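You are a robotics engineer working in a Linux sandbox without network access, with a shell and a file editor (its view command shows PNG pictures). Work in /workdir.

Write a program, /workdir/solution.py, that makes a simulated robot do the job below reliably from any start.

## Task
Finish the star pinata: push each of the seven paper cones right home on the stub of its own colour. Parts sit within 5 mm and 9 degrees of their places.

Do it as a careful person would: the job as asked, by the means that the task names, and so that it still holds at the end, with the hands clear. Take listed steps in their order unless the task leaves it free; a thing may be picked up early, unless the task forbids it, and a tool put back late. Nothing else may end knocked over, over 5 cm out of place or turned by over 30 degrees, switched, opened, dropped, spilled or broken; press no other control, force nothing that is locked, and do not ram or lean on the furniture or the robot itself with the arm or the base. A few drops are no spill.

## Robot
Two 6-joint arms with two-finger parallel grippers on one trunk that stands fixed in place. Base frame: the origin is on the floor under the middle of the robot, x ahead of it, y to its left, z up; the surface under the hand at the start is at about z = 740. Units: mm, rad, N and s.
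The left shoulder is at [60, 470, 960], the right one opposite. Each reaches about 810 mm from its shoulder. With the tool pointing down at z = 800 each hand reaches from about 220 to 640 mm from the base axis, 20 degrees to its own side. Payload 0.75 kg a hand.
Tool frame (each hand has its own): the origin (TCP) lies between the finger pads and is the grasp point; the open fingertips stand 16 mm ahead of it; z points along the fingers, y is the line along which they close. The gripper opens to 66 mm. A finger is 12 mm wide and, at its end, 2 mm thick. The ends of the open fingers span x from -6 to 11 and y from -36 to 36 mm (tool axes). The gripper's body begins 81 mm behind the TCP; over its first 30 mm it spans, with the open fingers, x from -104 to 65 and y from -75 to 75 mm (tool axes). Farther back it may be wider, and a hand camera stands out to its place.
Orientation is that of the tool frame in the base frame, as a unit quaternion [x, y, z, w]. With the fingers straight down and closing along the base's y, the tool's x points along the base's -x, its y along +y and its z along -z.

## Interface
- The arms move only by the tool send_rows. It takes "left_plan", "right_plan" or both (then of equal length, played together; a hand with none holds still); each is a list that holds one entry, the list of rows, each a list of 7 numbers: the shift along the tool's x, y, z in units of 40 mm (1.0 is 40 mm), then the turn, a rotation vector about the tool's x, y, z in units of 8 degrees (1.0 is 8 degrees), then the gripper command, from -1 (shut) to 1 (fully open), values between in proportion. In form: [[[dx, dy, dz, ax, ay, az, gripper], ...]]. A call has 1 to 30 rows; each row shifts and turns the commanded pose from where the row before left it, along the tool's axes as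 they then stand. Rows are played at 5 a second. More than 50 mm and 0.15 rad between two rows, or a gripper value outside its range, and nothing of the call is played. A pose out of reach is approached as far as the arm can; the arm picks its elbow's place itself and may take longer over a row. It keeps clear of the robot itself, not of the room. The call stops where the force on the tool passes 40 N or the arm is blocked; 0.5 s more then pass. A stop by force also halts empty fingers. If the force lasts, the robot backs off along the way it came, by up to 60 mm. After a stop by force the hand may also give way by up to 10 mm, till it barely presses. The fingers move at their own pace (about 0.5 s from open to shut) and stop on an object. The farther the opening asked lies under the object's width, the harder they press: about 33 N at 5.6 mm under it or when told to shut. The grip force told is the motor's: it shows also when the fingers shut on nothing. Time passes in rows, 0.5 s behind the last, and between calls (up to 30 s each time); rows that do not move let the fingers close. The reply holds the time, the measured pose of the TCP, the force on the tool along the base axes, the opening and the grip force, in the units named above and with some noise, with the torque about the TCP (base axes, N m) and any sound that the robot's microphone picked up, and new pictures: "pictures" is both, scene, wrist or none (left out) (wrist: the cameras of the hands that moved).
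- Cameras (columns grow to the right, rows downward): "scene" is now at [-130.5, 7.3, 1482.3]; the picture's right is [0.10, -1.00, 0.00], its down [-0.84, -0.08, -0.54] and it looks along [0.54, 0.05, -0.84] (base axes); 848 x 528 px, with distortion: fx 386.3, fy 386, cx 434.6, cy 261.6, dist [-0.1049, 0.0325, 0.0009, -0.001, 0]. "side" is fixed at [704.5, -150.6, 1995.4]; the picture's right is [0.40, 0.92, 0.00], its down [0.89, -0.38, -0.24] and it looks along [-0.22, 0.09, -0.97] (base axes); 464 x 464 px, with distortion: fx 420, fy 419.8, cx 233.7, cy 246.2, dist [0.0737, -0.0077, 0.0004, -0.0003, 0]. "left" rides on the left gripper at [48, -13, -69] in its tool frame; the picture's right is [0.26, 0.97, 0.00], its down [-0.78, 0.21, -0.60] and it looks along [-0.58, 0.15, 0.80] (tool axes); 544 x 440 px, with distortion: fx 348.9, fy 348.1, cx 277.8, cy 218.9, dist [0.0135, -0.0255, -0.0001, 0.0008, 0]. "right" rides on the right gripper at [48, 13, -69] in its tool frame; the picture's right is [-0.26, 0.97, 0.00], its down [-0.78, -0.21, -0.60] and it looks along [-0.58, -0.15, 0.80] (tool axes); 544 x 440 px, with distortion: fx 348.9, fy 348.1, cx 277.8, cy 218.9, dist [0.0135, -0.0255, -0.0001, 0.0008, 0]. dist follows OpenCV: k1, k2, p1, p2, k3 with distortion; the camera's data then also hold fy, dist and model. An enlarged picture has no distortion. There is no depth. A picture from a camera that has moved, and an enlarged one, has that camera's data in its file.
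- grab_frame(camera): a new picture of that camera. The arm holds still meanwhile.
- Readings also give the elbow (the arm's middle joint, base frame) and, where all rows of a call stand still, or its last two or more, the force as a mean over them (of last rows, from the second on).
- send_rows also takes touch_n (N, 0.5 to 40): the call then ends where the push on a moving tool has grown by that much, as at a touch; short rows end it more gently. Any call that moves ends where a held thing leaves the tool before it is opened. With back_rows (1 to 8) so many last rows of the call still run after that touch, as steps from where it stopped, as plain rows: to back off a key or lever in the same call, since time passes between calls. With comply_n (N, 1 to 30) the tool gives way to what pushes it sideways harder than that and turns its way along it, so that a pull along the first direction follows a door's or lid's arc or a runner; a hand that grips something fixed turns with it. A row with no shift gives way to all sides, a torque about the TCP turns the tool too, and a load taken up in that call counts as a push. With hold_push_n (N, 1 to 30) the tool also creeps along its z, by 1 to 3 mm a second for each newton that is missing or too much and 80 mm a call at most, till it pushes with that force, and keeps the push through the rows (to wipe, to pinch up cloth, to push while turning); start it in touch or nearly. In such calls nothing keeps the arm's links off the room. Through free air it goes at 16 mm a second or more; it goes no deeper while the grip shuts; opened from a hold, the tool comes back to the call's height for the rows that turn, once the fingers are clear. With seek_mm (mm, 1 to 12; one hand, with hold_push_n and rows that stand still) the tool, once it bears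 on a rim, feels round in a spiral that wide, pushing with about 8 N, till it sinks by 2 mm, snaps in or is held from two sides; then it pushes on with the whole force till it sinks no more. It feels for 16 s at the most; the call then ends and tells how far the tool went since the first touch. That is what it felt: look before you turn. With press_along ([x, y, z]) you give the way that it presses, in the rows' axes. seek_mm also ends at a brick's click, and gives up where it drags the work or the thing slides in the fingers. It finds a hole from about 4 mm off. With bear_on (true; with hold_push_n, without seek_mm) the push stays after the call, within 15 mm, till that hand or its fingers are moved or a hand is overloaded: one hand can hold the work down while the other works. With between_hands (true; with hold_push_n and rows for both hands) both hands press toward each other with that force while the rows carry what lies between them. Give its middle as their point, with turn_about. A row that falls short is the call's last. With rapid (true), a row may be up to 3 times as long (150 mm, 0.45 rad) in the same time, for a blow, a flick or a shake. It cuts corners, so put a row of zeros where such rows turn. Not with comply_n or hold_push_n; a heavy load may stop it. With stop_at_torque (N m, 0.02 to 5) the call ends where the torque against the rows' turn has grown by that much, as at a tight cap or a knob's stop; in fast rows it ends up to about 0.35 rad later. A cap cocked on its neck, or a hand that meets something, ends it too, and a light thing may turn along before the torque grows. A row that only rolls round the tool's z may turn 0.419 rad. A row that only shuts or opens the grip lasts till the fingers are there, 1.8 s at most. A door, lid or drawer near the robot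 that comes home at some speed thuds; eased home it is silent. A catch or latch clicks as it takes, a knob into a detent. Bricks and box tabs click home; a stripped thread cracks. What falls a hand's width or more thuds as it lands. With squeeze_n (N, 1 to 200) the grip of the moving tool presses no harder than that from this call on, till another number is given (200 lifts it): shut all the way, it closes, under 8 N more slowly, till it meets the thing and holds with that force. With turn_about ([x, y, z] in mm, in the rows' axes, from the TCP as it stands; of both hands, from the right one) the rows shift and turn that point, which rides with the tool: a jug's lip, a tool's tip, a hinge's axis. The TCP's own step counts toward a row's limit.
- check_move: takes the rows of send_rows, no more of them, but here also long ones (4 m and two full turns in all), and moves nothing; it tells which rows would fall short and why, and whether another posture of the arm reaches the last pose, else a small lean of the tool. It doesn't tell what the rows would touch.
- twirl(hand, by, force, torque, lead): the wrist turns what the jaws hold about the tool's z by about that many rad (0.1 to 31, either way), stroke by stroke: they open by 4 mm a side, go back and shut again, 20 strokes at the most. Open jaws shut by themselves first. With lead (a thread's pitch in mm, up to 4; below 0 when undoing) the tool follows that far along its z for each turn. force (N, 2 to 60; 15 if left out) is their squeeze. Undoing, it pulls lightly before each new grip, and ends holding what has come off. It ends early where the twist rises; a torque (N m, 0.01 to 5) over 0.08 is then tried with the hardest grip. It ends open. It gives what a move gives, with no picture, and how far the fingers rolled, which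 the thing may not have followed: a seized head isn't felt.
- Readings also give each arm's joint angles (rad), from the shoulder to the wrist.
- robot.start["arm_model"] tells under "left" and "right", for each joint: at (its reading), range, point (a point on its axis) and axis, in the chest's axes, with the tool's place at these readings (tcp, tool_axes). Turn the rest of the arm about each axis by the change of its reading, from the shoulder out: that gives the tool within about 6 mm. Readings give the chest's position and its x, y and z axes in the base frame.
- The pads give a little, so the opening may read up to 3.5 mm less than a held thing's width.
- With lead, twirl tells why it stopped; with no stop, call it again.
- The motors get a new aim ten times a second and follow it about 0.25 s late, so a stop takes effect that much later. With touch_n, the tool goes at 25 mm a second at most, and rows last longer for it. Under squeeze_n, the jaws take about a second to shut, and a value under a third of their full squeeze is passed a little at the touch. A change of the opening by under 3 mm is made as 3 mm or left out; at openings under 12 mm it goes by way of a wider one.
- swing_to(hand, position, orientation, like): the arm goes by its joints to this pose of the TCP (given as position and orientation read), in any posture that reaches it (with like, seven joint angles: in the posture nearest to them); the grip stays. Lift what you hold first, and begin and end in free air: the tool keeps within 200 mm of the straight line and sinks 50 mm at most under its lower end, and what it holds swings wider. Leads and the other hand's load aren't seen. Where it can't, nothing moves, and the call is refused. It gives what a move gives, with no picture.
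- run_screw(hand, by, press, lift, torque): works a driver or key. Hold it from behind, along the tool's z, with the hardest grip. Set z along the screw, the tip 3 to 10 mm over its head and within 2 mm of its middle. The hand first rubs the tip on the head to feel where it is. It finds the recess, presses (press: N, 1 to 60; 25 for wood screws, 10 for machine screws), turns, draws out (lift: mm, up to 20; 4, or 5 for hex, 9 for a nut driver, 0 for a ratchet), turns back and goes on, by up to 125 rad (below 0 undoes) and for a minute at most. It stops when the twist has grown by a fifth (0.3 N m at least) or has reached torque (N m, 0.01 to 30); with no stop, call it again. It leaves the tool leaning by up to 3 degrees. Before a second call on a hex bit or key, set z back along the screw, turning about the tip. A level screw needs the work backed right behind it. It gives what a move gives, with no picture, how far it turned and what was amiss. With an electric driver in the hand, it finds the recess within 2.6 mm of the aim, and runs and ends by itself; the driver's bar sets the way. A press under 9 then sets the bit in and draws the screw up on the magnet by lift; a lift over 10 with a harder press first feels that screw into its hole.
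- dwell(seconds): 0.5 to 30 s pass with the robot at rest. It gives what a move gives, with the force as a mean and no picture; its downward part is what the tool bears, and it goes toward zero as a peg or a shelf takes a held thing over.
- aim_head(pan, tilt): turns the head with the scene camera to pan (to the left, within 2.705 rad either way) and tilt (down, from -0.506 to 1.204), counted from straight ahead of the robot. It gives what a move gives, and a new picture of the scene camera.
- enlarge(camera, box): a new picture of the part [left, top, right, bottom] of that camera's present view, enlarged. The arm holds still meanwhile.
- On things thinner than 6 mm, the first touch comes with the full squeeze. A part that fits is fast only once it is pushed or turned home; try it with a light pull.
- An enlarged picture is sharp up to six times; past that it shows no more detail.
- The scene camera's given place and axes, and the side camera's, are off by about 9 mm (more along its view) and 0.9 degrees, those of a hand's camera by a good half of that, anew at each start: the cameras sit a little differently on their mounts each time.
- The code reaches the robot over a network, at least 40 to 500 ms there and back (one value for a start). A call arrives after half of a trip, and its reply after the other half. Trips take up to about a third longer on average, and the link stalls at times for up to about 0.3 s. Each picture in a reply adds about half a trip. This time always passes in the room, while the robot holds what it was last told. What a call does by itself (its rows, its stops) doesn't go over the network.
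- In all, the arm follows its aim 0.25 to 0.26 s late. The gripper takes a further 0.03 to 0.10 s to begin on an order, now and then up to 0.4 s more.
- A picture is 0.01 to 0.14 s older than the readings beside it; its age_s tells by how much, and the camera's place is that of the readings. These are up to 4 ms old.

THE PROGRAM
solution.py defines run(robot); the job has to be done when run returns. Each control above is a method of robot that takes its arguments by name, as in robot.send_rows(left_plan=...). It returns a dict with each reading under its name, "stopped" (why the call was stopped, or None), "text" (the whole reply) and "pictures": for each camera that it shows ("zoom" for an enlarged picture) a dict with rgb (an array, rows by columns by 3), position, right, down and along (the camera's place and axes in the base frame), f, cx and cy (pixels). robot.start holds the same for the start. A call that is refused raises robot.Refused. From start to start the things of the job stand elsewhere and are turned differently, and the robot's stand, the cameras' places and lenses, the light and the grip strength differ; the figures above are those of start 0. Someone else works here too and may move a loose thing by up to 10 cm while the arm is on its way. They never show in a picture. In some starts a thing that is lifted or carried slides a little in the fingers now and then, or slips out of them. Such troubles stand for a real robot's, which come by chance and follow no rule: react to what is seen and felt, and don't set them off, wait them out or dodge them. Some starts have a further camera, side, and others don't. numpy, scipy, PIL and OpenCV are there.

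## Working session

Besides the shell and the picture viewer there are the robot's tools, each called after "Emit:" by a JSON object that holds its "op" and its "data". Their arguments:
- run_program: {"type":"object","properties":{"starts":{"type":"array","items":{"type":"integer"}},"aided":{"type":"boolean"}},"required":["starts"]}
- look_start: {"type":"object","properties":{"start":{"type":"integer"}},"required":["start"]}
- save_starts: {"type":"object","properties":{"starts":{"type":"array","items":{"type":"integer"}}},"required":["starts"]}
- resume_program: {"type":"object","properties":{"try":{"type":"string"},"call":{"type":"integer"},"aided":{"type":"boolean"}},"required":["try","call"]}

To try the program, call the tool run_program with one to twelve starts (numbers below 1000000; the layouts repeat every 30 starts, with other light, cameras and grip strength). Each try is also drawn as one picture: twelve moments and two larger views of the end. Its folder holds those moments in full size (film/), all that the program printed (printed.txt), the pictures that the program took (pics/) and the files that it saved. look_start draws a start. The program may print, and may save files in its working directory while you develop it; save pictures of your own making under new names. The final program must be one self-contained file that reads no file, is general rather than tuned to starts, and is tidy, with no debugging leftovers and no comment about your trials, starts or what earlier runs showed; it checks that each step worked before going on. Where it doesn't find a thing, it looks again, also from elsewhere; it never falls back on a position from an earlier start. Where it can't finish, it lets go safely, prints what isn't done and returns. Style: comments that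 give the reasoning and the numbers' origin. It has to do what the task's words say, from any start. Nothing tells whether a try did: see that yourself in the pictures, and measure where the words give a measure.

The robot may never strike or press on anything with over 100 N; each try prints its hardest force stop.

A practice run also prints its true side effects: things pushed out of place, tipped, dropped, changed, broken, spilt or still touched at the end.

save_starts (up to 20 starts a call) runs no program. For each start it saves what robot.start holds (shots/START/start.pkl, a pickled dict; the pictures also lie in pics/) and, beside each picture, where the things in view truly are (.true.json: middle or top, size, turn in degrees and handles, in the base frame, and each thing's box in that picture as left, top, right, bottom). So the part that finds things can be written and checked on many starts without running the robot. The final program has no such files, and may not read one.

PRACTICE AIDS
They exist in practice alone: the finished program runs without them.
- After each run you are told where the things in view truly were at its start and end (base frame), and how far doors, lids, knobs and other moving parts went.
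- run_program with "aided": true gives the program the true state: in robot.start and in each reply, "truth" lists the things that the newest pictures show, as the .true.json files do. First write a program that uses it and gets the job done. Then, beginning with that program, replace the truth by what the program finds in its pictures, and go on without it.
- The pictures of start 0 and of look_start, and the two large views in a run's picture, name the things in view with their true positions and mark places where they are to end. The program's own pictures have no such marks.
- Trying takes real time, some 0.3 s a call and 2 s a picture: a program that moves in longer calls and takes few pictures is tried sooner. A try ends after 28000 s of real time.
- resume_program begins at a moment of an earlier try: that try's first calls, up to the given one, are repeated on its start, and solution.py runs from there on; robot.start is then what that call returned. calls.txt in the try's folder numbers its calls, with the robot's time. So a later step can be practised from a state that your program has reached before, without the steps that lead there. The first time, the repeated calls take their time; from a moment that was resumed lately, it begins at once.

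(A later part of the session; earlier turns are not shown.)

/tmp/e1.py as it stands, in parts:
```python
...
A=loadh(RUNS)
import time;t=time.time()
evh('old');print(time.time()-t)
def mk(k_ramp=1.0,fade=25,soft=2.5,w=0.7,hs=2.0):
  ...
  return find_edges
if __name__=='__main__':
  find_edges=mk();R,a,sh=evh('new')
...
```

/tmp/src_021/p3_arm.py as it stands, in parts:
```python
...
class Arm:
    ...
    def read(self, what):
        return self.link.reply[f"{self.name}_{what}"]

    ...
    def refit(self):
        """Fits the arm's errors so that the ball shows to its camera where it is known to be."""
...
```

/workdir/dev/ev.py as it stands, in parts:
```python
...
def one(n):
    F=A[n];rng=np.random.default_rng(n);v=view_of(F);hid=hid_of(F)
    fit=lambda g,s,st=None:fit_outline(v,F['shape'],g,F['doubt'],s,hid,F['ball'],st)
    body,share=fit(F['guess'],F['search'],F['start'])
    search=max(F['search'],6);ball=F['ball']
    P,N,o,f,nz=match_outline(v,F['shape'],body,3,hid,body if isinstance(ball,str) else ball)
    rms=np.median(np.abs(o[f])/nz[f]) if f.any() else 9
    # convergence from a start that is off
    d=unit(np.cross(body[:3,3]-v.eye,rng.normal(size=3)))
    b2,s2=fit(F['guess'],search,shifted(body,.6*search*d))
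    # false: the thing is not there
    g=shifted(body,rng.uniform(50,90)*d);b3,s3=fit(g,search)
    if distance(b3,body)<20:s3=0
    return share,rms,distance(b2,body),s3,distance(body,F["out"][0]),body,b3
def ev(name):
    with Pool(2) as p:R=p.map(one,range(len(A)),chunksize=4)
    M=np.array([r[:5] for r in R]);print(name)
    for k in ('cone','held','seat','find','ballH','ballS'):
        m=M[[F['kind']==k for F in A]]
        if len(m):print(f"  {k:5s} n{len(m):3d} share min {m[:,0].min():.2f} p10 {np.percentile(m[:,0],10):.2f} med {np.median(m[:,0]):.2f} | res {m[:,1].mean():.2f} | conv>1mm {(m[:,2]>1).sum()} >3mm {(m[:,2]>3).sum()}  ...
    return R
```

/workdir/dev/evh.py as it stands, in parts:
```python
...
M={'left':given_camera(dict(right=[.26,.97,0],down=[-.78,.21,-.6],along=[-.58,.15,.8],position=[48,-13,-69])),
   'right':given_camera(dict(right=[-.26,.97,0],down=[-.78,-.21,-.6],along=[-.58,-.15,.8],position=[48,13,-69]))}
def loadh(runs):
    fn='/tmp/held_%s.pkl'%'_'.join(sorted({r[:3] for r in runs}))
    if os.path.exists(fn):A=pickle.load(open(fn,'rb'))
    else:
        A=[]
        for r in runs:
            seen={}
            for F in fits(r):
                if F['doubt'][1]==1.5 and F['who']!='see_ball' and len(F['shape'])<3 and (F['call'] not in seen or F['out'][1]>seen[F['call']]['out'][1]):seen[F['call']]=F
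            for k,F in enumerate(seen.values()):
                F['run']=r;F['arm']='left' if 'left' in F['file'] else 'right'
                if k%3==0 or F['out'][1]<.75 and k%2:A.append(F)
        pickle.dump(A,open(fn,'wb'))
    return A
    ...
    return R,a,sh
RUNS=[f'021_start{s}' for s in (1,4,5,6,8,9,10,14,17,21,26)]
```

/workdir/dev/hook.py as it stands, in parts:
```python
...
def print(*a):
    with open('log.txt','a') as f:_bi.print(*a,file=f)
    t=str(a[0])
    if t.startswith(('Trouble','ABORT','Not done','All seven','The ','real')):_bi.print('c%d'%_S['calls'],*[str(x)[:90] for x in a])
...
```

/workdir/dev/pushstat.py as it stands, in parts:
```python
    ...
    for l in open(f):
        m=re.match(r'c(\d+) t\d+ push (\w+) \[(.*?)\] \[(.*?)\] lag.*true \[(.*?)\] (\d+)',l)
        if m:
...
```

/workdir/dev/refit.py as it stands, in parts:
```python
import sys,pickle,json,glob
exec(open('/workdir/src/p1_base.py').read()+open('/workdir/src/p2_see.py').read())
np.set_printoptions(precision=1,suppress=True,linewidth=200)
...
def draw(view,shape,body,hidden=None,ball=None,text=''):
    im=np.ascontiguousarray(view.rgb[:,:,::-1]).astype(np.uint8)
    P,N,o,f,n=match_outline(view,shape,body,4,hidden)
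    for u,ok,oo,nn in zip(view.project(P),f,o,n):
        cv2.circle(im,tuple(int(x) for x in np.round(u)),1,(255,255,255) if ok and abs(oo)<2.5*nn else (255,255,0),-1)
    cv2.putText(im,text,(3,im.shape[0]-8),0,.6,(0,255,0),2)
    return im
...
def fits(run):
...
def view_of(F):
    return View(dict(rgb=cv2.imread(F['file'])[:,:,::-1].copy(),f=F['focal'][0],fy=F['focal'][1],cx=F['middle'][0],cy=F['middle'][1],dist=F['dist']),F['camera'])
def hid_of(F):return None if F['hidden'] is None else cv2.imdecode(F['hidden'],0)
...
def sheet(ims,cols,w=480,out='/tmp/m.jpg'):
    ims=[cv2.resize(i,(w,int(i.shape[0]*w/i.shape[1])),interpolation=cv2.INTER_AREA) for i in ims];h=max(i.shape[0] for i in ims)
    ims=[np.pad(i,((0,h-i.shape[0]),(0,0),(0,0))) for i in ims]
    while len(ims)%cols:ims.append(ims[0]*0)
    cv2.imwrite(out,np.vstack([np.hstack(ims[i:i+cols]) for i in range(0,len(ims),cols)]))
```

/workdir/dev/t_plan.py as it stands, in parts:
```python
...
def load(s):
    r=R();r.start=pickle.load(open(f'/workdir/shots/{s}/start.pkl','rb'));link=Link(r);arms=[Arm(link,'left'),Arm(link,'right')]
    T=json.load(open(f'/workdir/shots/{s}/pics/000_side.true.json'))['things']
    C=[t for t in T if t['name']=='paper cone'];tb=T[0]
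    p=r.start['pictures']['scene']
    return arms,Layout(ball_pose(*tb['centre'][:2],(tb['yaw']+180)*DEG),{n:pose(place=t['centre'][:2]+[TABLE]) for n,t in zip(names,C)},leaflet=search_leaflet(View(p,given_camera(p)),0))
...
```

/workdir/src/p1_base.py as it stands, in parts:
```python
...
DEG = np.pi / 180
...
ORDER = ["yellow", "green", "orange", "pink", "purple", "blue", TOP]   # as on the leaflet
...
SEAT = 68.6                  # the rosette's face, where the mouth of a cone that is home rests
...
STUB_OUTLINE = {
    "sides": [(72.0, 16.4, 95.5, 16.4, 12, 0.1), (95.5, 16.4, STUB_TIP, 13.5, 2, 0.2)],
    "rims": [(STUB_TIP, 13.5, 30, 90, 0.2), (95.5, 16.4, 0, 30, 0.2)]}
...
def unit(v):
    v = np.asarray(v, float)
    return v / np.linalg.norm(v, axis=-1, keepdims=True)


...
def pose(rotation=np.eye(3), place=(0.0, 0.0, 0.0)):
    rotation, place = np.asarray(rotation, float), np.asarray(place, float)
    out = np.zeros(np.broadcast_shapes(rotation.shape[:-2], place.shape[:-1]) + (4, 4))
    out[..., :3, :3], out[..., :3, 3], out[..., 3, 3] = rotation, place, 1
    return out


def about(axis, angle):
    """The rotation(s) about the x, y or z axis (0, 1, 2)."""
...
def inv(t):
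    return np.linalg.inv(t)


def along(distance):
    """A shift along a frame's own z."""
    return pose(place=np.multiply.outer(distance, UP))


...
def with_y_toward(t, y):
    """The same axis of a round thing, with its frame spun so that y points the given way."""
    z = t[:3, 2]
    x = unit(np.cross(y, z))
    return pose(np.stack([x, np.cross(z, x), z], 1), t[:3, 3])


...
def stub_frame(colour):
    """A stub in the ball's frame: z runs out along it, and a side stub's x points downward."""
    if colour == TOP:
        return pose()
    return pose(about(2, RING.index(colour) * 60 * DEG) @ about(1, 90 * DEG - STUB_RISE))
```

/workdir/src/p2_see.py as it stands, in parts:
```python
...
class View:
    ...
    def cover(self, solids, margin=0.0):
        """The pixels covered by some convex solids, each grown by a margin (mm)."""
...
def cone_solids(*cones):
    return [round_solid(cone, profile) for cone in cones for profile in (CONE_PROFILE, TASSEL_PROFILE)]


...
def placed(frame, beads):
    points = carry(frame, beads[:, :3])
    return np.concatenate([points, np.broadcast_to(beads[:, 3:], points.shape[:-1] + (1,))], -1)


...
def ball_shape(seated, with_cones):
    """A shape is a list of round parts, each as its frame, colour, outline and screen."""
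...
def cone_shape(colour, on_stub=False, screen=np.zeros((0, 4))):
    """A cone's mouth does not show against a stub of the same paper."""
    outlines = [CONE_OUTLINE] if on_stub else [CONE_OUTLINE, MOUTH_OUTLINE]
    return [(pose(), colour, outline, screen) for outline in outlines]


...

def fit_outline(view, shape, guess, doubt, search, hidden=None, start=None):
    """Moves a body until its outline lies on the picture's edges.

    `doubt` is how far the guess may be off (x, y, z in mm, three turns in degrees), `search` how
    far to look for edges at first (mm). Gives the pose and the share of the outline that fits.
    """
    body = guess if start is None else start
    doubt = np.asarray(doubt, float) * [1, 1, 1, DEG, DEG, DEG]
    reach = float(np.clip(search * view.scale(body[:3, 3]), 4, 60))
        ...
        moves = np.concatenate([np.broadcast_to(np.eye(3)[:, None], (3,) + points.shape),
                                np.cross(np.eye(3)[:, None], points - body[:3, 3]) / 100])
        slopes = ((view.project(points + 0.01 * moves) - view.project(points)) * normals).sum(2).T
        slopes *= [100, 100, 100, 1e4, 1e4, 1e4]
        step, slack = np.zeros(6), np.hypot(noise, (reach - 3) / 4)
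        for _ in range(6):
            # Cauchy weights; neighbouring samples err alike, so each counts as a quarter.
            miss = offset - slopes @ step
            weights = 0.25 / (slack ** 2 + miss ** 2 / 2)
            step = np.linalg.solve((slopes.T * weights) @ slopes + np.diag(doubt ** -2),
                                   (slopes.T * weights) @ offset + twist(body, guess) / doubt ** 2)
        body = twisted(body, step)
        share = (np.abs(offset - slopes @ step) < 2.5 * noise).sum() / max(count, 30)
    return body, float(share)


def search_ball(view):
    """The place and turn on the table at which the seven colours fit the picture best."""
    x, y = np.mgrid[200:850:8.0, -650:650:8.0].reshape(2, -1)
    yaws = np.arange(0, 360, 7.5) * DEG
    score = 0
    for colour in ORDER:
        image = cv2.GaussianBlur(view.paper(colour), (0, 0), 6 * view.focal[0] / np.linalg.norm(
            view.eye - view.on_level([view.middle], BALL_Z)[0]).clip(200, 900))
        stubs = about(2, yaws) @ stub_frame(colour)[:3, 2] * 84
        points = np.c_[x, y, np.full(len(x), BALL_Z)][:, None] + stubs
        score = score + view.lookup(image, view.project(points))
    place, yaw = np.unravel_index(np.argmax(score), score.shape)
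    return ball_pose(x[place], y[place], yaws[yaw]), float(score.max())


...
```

View /tmp/m.jpg

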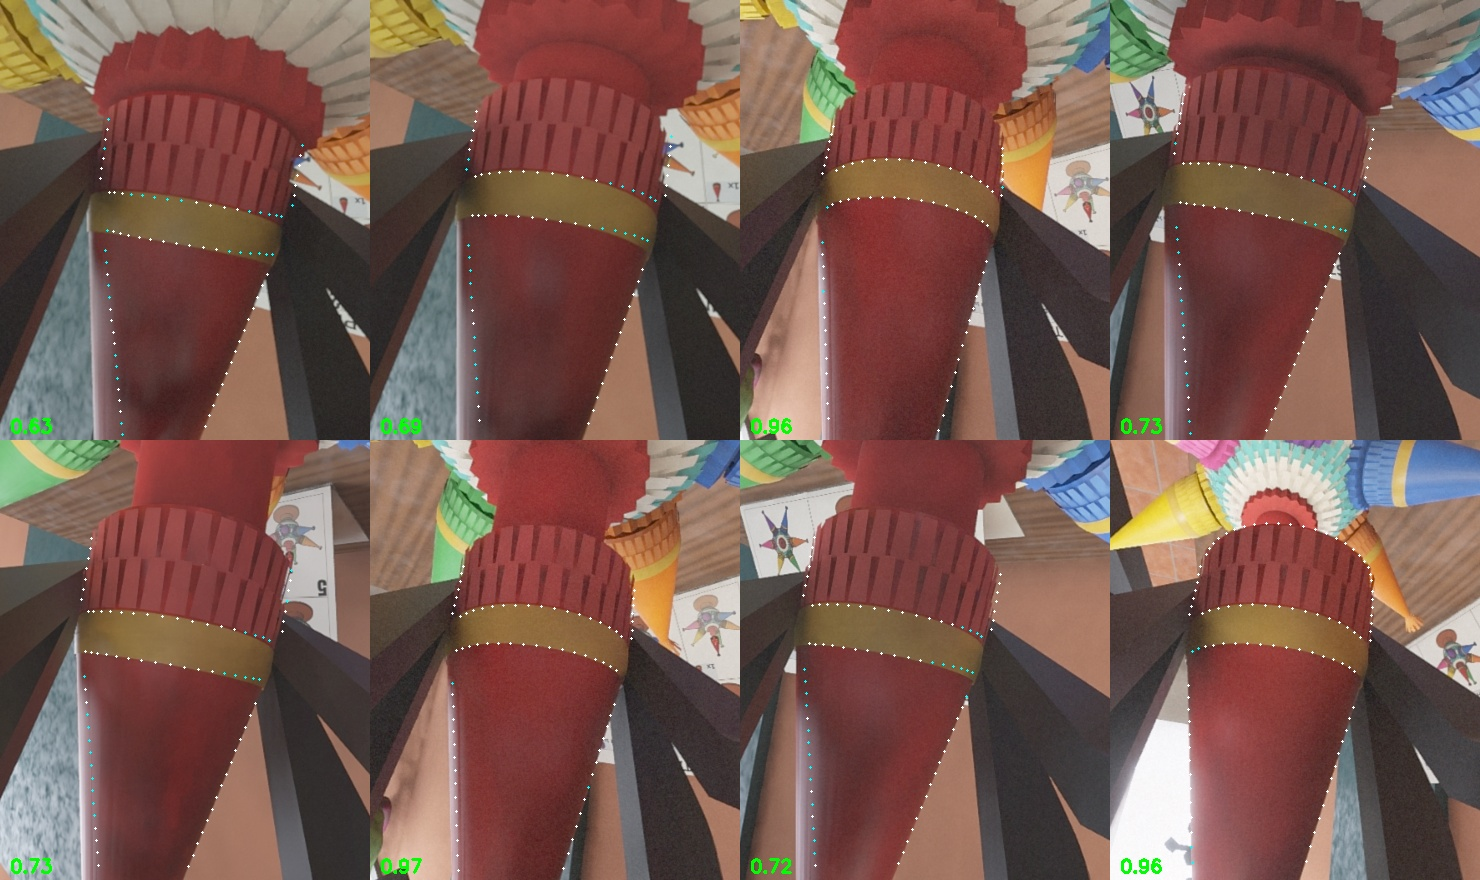

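```bash
cd /workdir && cat > /tmp/e2.py <<'E'
import re
src=open('/tmp/e1.py').read()
exec(src[:src.index("import time")]);exec(src[src.index("def mk("):src.index("if __name__")])
old_edges=find_edges
PL={}
for F in A:
    if F['shape'][0][1] not in('red','purple'):PL.setdefault(F['run']+F['arm'],[]).append(M[F['arm']]@inv(F['camera'])@F['out'][0]@along(16))
PL={k:(np.median([t[1,3] for t in v]),np.median([t[1,2] for t in v])) for k,v in PL.items()}
if os.path.exists('/tmp/pushes.pkl'):P=pickle.load(open('/tmp/pushes.pkl','rb'))
else:
  P=[]
  for run in RUNS:
    Fs=fits(run);last=-99
    for l in open(f'runs/{run}/printed.txt'):
        m=re.match(r'c(\d+) t\d+ push (\w+) \[(.*?)\] \[(.*?)\] lag.*true \[(.*?)\] (\d+)',l)
        if not m:continue
        c=int(m[1]);first=c-last>16;last=c
        if not first:continue
        calls=sorted({F['call'] for F in Fs if F['who']=='see_ball' and F['call']<=c})[-3:]
        try:L=[([F for F in Fs if F['call']==cc and F['who']=='see_ball'][0],max((F for F in Fs if F['call']==cc and F['who']!='see_ball'),key=lambda F:F['out'][1])) for cc in calls]
        except ValueError:continue
        P.append((run,c,m[2],np.array(m[5].split(),float),int(m[6]),L))
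  pickle.dump(P,open('/tmp/pushes.pkl','wb'))
droop=along(SEAT+2)@pose(about(1,3.*DEG))
fsrc=open('src/p2_see.py').read();fsrc=fsrc[fsrc.index('def fit_outline'):fsrc.index('def search_ball')]
exec(fsrc.replace('miss ** 2 / 2','miss ** 2 * np.where(miss>0,.5,ASYM)'))
def onep(n):
    run,c,col,tr,tilt,L=P[n];ball=None
    for k,(B,H) in enumerate(L):
        arm='left' if 'left' in H['file'] else 'right';v=view_of(B)
        cone=B['camera']@inv(H['camera'])@H['out'][0]
        if k==2:
            own=view_of(H);g=pose();d=H['doubt']
            if PLANE:
                T=M[arm]@inv(H['camera'])@along(16);y,a=PL[run+arm];z=unit([T[0,2],a,T[2,2]]);T[:3,2]=z;T[1,3]=y
                g=H['camera']@inv(M[arm])@with_y_toward(T,[0,1,0])@along(-16);d=[5,PLANE,5,PLANE,10,1]
            h,sh=max((fit_outline(own,cone_shape(col,True),g,d,s) for s in (4,8,16)),key=lambda f:f[1])
            cone=B['camera']@inv(H['camera'])@h
        hid=v.cover(cone_solids(cone),1);hid[170:]=1
        guess=B['guess'] if ball is None else ball;ball=guess
        d=[4,4,4,2,2,2] if k==0 else [2,2,2,1,1,1]
        seated={c:droop for c in ORDER if not any(p[1]==c and p[2] is STUB_OUTLINE or p[1]==c and 'sides' in p[2] for p in B['shape'])}
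        for search in (6,3):ball,share=fit_outline(v,ball_shape(seated,True),guess,d,search,hid,ball)
    r=inv(ball@stub_frame(col))@cone
    return np.r_[tr-((r@along(60.5))[:3,3]-[0,0,60.5+SEAT]),sh]
def evp(name):
    with Pool(2) as p:R=np.array(p.map(onep,range(len(P))))
    cols=np.array([p[2] for p in P]);R[np.abs(R[:,0])>15]=0
    print(name,' | '.join(f"{c[:2]} {R[cols==c,0].mean():+.1f}±{R[cols==c,0].std():.1f}" for c in ORDER),'z',R[:,2].mean().round(1),R[:,2].std().round(1));print('    red',R[cols=='red',0],'purple',R[cols=='purple',0])
    return R
if __name__=='__main__':
  for nm,find_edges in(('oldE',old_edges),('newE',mk())):
    for PLANE,ASYM in((0,.5),(.25,.5),(.25,3),(.1,3)):evp(f'{nm} {PLANE} {ASYM}')
E
time python3 /tmp/e2.py
```

```text
oldE 0 0.5 ye -0.8±0.8 | gr -1.3±1.0 | or -0.9±0.8 | pi -0.9±2.6 | pu -1.0±2.2 | bl -0.2±1.0 | re -4.9±2.4 z 0.3 0.8
    red [-5.6 -4.8 -2.4 -2.5 -3.9 -4.6 -3.6 -8.  -9.2 -1.4 -7.6] purple [ 0.2  1.  -1.3 -0.  -1.4  1.1 -0.6 -6.5  0.5 -3.2]
oldE 0.25 0.5 ye -0.7±0.8 | gr -1.1±1.0 | or -0.9±0.8 | pi -0.9±2.7 | pu -0.8±2.0 | bl -0.2±1.0 | re -2.3±0.8 z 0.1 0.6
    red [-2.2 -3.5 -2.3 -2.  -3.7 -2.4 -3.4 -1.6 -1.6 -1.4 -1.5] purple [-0.   1.  -1.2 -0.5 -1.4  1.1 -0.7 -6.3  0.5 -0.8]
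oldE 0.25 3 ye -0.0±0.8 | gr -1.1±1.2 | or -1.0±0.9 | pi -0.7±2.8 | pu -0.1±0.9 | bl -0.2±1.0 | re -2.5±0.7 z 0.3 0.7
    red [-2.1 -2.6 -3.5 -2.8 -1.4 -3.9 -2.2 -2.6 -2.2 -2.2 -1.9] purple [ 0.2  1.1 -1.2 -0.1 -1.3  1.2 -0.5  0.5  0.5 -1.2]
oldE 0.1 3 ye +0.3±1.0 | gr -1.0±1.3 | or -1.0±1.0 | pi -0.6±2.8 | pu +0.2±0.9 | bl -0.1±1.0 | re -2.2±0.7 z 0.3 0.7
    red [-1.9 -2.7 -3.5 -2.8 -1.3 -2.7 -1.8 -2.4 -2.  -1.2 -1.4] purple [ 0.3  1.9  0.1 -0.2 -1.2  1.3 -0.6  0.5  0.7 -1. ]
newE 0 0.5 ye -0.8±0.8 | gr -1.0±1.0 | or -0.9±0.8 | pi -0.8±2.6 | pu -0.0±0.9 | bl -0.3±1.0 | re -4.3±1.6 z 0.2 0.6
    red [-6.  -4.2 -2.4 -4.6 -3.8 -4.5 -3.6 -6.9 -2.8 -1.7 -6.7] purple [-0.   1.  -1.3 -0.3 -1.3  1.5 -0.6  0.1  0.9 -0. ]
newE 0.25 0.5 ye -0.7±0.8 | gr -1.0±1.0 | or -0.9±0.8 | pi -0.8±2.6 | pu -0.0±0.9 | bl -0.2±1.0 | re -2.5±1.1 z 0.1 0.5
    red [-2.4 -3.9 -2.3 -4.3 -3.7 -1.2 -3.3 -1.6 -1.5 -1.6 -1.4] purple [-0.1  1.  -1.2 -0.4 -1.2  1.5 -0.7  0.1  0.9 -0.1]
newE 0.25 3 ye +0.1±0.8 | gr -0.9±1.2 | or -1.0±0.9 | pi -0.7±2.8 | pu +0.1±0.8 | bl -0.2±0.9 | re -2.4±0.8 z 0.3 0.7
    red [-2.2 -3.1 -3.7 -2.8 -1.2 -3.7 -1.5 -2.5 -1.8 -2.5 -1.8] purple [ 0.4  1.1 -1.1  0.  -1.2  1.4 -0.5  0.1  0.7  0.1]
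newE 0.1 3 ye +0.3±1.0 | gr -0.9±1.2 | or -0.9±1.0 | pi -0.6±2.8 | pu +0.4±0.9 | bl -0.1±1.0 | re -2.2±0.9 z 0.3 0.7
    red [-2.  -3.  -3.7 -2.9 -1.  -2.9 -1.3 -2.5 -1.6 -1.5 -1.2] purple [ 0.5  1.9  0.2  0.2 -1.1  1.5 -0.6 -0.   0.9  0.3]
real	4m52.027s
user	8m29.489s
sys	0m4.351s
```

```bash
cd /workdir && grep -h "true ball" runs/021_start[148]/printed.txt | grep -o " re \[.*" | tail -5; cat > /tmp/e3.py <<'E'
exec(open('/workdir/dev/ev.py').read().replace("hid,F['ball'],st)","hid,st)").replace("body,3,hid,body if isinstance(ball,str) else ball)","body,3,hid)").replace(";ball=F['ball']",""))
src=open('/tmp/e1.py').read();exec(src[src.index("def mk("):src.index("if __name__")]);old_edges=find_edges
if os.path.exists('/tmp/A21.pkl'):A=pickle.load(open('/tmp/A21.pkl','rb'))
else:
    A=load([f'021_start{s}' for s in (0,1,4,5,6,8,9,10,14,17,21,26)]);rng=np.random.default_rng(0)
    A=[F for k in ('cone','seat','find','ballH','ballS') for G in [[F for F in A if F['kind']==k]] for F in [G[i] for i in rng.permutation(len(G))[:70 if 'ball' in k else 110]]]
    pickle.dump(A,open('/tmp/A21.pkl','wb'))
droop=along(SEAT+2)@pose(about(1,3.*DEG))
for F in A:
    if 'ball' in F['kind']:F['shape']=ball_shape({c:droop for c in ORDER if not any(p[1]==c and 'sides' in p[2] for p in F['shape'])},False)
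    elif F['ball'] is not None:F['shape']=[p[:3]+(placed(inv(F['guess'])@F['ball'],np.array([[0,0,0,63.]])),) for p in F['shape']]
fsrc=open('src/p2_see.py').read();fsrc=fsrc[fsrc.index('def fit_outline'):fsrc.index('def search_ball')]
exec(fsrc.replace('miss ** 2 / 2','miss ** 2 * np.where(miss>0,.5,ASYM)'))
for nm,find_edges,ASYM in(('old',old_edges,.5),('old',old_edges,2),('new',mk(),.5),('new',mk(),2)):ev(f'{nm} {ASYM}')
E
time python3 /tmp/e3.py
```

```text
 re [0.  0.  0.4] 0
 re [-0.3  1.   0.4] 0
 re [-1.   0.1  0.4] 0
old 0.5
  cone  n110 share min 0.76 p10 0.85 med 0.98 | res 0.32 | conv>1mm 0 >3mm 0 | false max [0.18, 0.21, 0.6] | moved p50 0.0 max 0.2
  seat  n110 share min 0.78 p10 0.90 med 0.96 | res 0.31 | conv>1mm 0 >3mm 0 | false max [0.19, 0.2, 0.25] | moved p50 0.0 max 0.0
  find  n110 share min 0.79 p10 0.95 med 0.99 | res 0.18 | conv>1mm 0 >3mm 0 | false max [0.11, 0.17, 0.29] | moved p50 0.0 max 0.0
  ballH n 70 share min 0.40 p10 0.68 med 0.90 | res 0.26 | conv>1mm 0 >3mm 0 | false max [0.07, 0.07, 0.14] | moved p50 0.0 max 1.2
  ballS n 70 share min 0.85 p10 0.87 med 0.90 | res 0.28 | conv>1mm 0 >3mm 0 | false max [0.06, 0.06, 0.09] | moved p50 0.0 max 0.1
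old 2
  cone  n110 share min 0.72 p10 0.86 med 0.97 | res 0.30 | conv>1mm 0 >3mm 0 | false max [0.19, 0.2, 0.27] | moved p50 0.3 max 3.0
  seat  n110 share min 0.08 p10 0.87 med 0.95 | res 0.51 | conv>1mm 3 >3mm 2 | false max [0.19, 0.23, 0.26] | moved p50 0.2 max 24.5
  find  n110 share min 0.79 p10 0.95 med 0.99 | res 0.18 | conv>1mm 0 >3mm 0 | false max [0.11, 0.13, 0.29] | moved p50 0.3 max 1.3
  ballH n 70 share min 0.40 p10 0.68 med 0.89 | res 0.25 | conv>1mm 1 >3mm 0 | false max [0.04, 0.04, 0.08] | moved p50 0.1 max 1.2
  ballS n 70 share min 0.85 p10 0.87 med 0.90 | res 0.27 | conv>1mm 0 >3mm 0 | false max [0.06, 0.06, 0.08] | moved p50 0.1 max 0.4
new 0.5
  cone  n110 share min 0.75 p10 0.88 med 0.98 | res 0.32 | conv>1mm 0 >3mm 0 | false max [0.27, 0.27, 0.6] | moved p50 0.0 max 2.7
  seat  n110 share min 0.78 p10 0.90 med 0.96 | res 0.31 | conv>1mm 0 >3mm 0 | false max [0.19, 0.21, 0.29] | moved p50 0.0 max 0.3
  find  n110 share min 0.78 p10 0.94 med 0.98 | res 0.18 | conv>1mm 0 >3mm 0 | false max [0.1, 0.18, 0.28] | moved p50 0.1 max 0.8
  ballH n 70 share min 0.40 p10 0.70 med 0.90 | res 0.26 | conv>1mm 0 >3mm 0 | false max [0.06, 0.09, 0.14] | moved p50 0.0 max 1.1
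  ballS n 70 share min 0.86 p10 0.89 med 0.91 | res 0.28 | conv>1mm 0 >3mm 0 | false max [0.05, 0.06, 0.06] | moved p50 0.0 max 0.2
new 2
  cone  n110 share min 0.74 p10 0.88 med 0.98 | res 0.30 | conv>1mm 0 >3mm 0 | false max [0.18, 0.19, 0.2] | moved p50 0.3 max 3.1
  seat  n110 share min 0.09 p10 0.87 med 0.96 | res 0.54 | conv>1mm 3 >3mm 2 | false max [0.2, 0.21, 0.23] | moved p50 0.2 max 24.2
  find  n110 share min 0.78 p10 0.94 med 0.98 | res 0.18 | conv>1mm 0 >3mm 0 | false max [0.11, 0.19, 0.27] | moved p50 0.3 max 1.4
  ballH n 70 share min 0.40 p10 0.70 med 0.90 | res 0.25 | conv>1mm 0 >3mm 0 | false max [0.04, 0.04, 0.07] | moved p50 0.1 max 1.2
  ballS n 70 share min 0.86 p10 0.89 med 0.91 | res 0.28 | conv>1mm 0 >3mm 0 | false max [0.05, 0.05, 0.08] | moved p50 0.1 max 0.4
real	3m11.583s
user	5m29.686s
sys	0m3.686s
```

```bash
cd /workdir && for s in 5 6 9 14 17 21; do echo "== $s"; grep -B2 -A1 "not come to the posture\|was stopped" runs/021_start$s/printed.txt | grep -v "true ball" | cut -c1-130; done | head -70; sed -n '717,733p' runs/021_start5/calls.txt | tr '\n' ';'; tail -12 runs/021_start14/printed.txt | cut -c1-150
```

```text
== 5
c720 t1173 see_held red 0.97 [2.1 0.6 1.4] [ -1.3 -16.3  -0.2] gap 43.0
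Trouble: the left arm has not come to the posture that was planned.
c732 t1198 ball 0.86
== 6
c402 t573 push blue [-0.1  0.   7.2] [ 0.2 -0.9] lag [-7.3 -9.1 -3.5] F [3.3, 2.1, -1.7] true [-0.3 -0.9  7.6] 68
Trouble: the blue cone has caught on its stub.
Trouble: the left arm was stopped: stopped in row 7 (left hand): the force on the tool passed its limit at 40 N (the readings are 
c407 t583 ball 0.8456057007125891
--
c619 t901 SURVEY ball [469.3  86.8] -33.7 loose  seated ye[-0.   0.3  2.5][ 3.  -0.1] gr[-0.3  0.7  2. ][ 4.3 -0.7] or[0.  0.2 2.8
Trouble: the left arm has not come to the posture that was planned.
ABORT ('the left arm has not come to the posture that was planned',)
real 1314 calls 623
== 9
c340 t486 see_held orange 0.77 [1.3 0.1 1.5] [  1.4 -15.9   0.2] gap 43.2
Trouble: the right arm has not come to the posture that was planned.
c352 t508 ball 0.8138297872340425
== 14
c166 t299 see_cone green 1.00 [-0.2 -0.2  0.4] [ 0.1 -0.1 -0. ]
c172 t312 see_held green 0.99 [-0.8 -1.  -0.1] [ 0.1  0.4 -0. ] gap 42.8
Trouble: the right arm has not come to the posture that was planned.
c177 t322 ball 0.8169014084507042
== 17
c84 t112 stroke right to [590. -40.] -135 18 [  38.1   23.5   98.9 -135.    17.5  138.2]
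c87 t126 see_ball 0.72 [-0.9  1.4 -0.3] [-0.1  0.1 -0.1]
Trouble: the right arm has not come to the posture that was planned.
c93 t140 ball 0.7736389684813754
--
c386 t570 plan orange right 25 [ 48.9  25.2  92.1 132.7 -45.9   9.5]
Trouble: the right arm has not come to the posture that was planned.
c393 t590 ball 0.8099352051835853
== 21
c483 t686 see_ball 0.89 [-0.1 -0.3  0.2] [ 0.1 -0.  -0. ]
c483 t686 push purple [ 0.4 -0.5  0.6] [-0.7  0.1] lag [-0.4 -2.9 -0.5] F [-0.9, 1.6, -0.6] true [-0.7 -0.2  1.2] 68
Trouble: the left arm has not come to the posture that was planned.
c491 t702 ball 0.8489425981873112
717 1163.5 s grab_frame;718 1170.3 s send_rows;719 1172.0 s send_rows;720 1172.9 s send_rows;721 1176.6 s send_rows;722 1177.5 s send_rows;723 1178.4 s send_rows;724 1180.1 s send_rows;725 1181.8 s send_rows;726 1183.9 s send_rows;727 1190.8 s send_rows;728 1192.2 s send_rows;729 1197.3 s send_rows;730 1198.2 s swing_to;731 1198.4 s grab_frame;732 1199.2 s enlarge;733 1199.9 s enlarge;c465 t889 see_ball 0.49 [-0.   0.4 -0.5] [-0.   0.  -0.1]
c471 t897 see_held blue 0.84 [-1.2 -0.8  0.3] [ 0.1  0.1 -0. ] gap 42.5
c471 t897 see_ball 0.44 [ 0.6  0.1 -0.3] [-0.1  0.  -0.1]
c471 t897 push blue [ 0.1 -1.4 28.4] [-0.1  0.3] lag [ 0.8 -0.6 -1.2] F [-2.3, -1.4, 0.7] true [-2.1  0.9 27.1] 68
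c480 t910 see_held blue 0.89 [-2.4 -0.6  0.3] [0.2 1.6 0. ] gap 43.2
c480 t910 see_ball 0.97 [-0.2 -0.1 -0.6] [ 0.  -0.1 -0. ]
c480 t910 push blue [-0.4 -0.7  0.8] [ 1.2 -0.3] lag [ 3.7  0.8 -1.2] F [-3.4, -4.3, 3.1] true [0.1 0.1 0.5] 68
c486 t926 ball 0.8833333333333333
c488 t926 SURVEY ball [433.9  88.1] 150.3 loose reL-6(548,-59) seated ye[-0.1 -0.5  2.6][3.9 0.9] gr[-0.2 -0.6  2.1][ 4.7 -2. ] or[ 0.2 -0.6  4.1][1. 
    true ball [443.  93.] 151 ye [ 4.  -0.6  2.3] 72 gr [ 3.9 -2.1  2. ] 72 or [ 3.8 -0.6  1.7] 72 pi [ 2.8 -0.6  2.1] 70 pu [ 4.3 -0.2  2.9] 72 bl [ 
Not done: the red cone(s).
real 1207 calls 489
```

```bash
cd /workdir && sed -n '400,408p' runs/021_start6/calls.txt | tr '\n' ';'; echo; grep -A6 "^c402 t573 push" runs/021_start6/printed.txt | cut -c1-420; grep "plan blue" runs/021_start6/printed.txt; python3 - <<'E'
exec(open('/workdir/dev/refit.py').read())
Fs=[F for F in fits('021_start14') if F['call']>486]
ims=[draw(view_of(F),F['shape'],F['out'][0],hid_of(F),text=f"{F['call']} {F['out'][1]:.2f} up{F['out'][0][2,2]:.1f}") for F in Fs]
sheet(ims,4,400)
E
```

```text
400 571.2 s send_rows;401 572.2 s send_rows;402 573.0 s send_rows;403 575.2 s send_rows;404 577.1 s send_rows;405 582.8 s send_rows;406 582.9 s grab_frame;407 583.7 s enlarge;408 584.3 s enlarge;
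c402 t573 push blue [-0.1  0.   7.2] [ 0.2 -0.9] lag [-7.3 -9.1 -3.5] F [3.3, 2.1, -1.7] true [-0.3 -0.9  7.6] 68
Trouble: the blue cone has caught on its stub.
Trouble: the left arm was stopped: stopped in row 7 (left hand): the force on the tool passed its limit at 40 N (the readings are from after the stop); the commanded pose is now the measured one.
c407 t583 ball 0.8456057007125891
      errors left 6 [-0.1 -0.2 -0.  -2.5  0.2  2.4] [-4.3 -0.3 -0.9] [ 0.1 -0.3 -0. ]
c409 t583 SURVEY ball [468.5  67.2] -4.7 loose or(582,-204) re(557,236) seated ye[0.1 0.7 4. ][ 0.9 -1.9] gr[-0.3  0.6  2.1][ 4.6 -0.4] pi[-0.1 -0.1  2.8][ 2.9 -0.2] pu[ 0.5 -0.2  0.9][ 2.5 -0.9] missing [] leaf [ 828. -276.]
    true ball [481.  76.] -4 ye [ 3.9 -0.2  2.1] 72 gr [ 3.9 -1.   2. ] 72 pi [ 4.  -1.4  2.4] 72 pu [2.8 0.3 1.9] 70
c323 t458 plan blue left 24 [-19.6  21.3 145.2  65.4 -39.6 -19.7]
```

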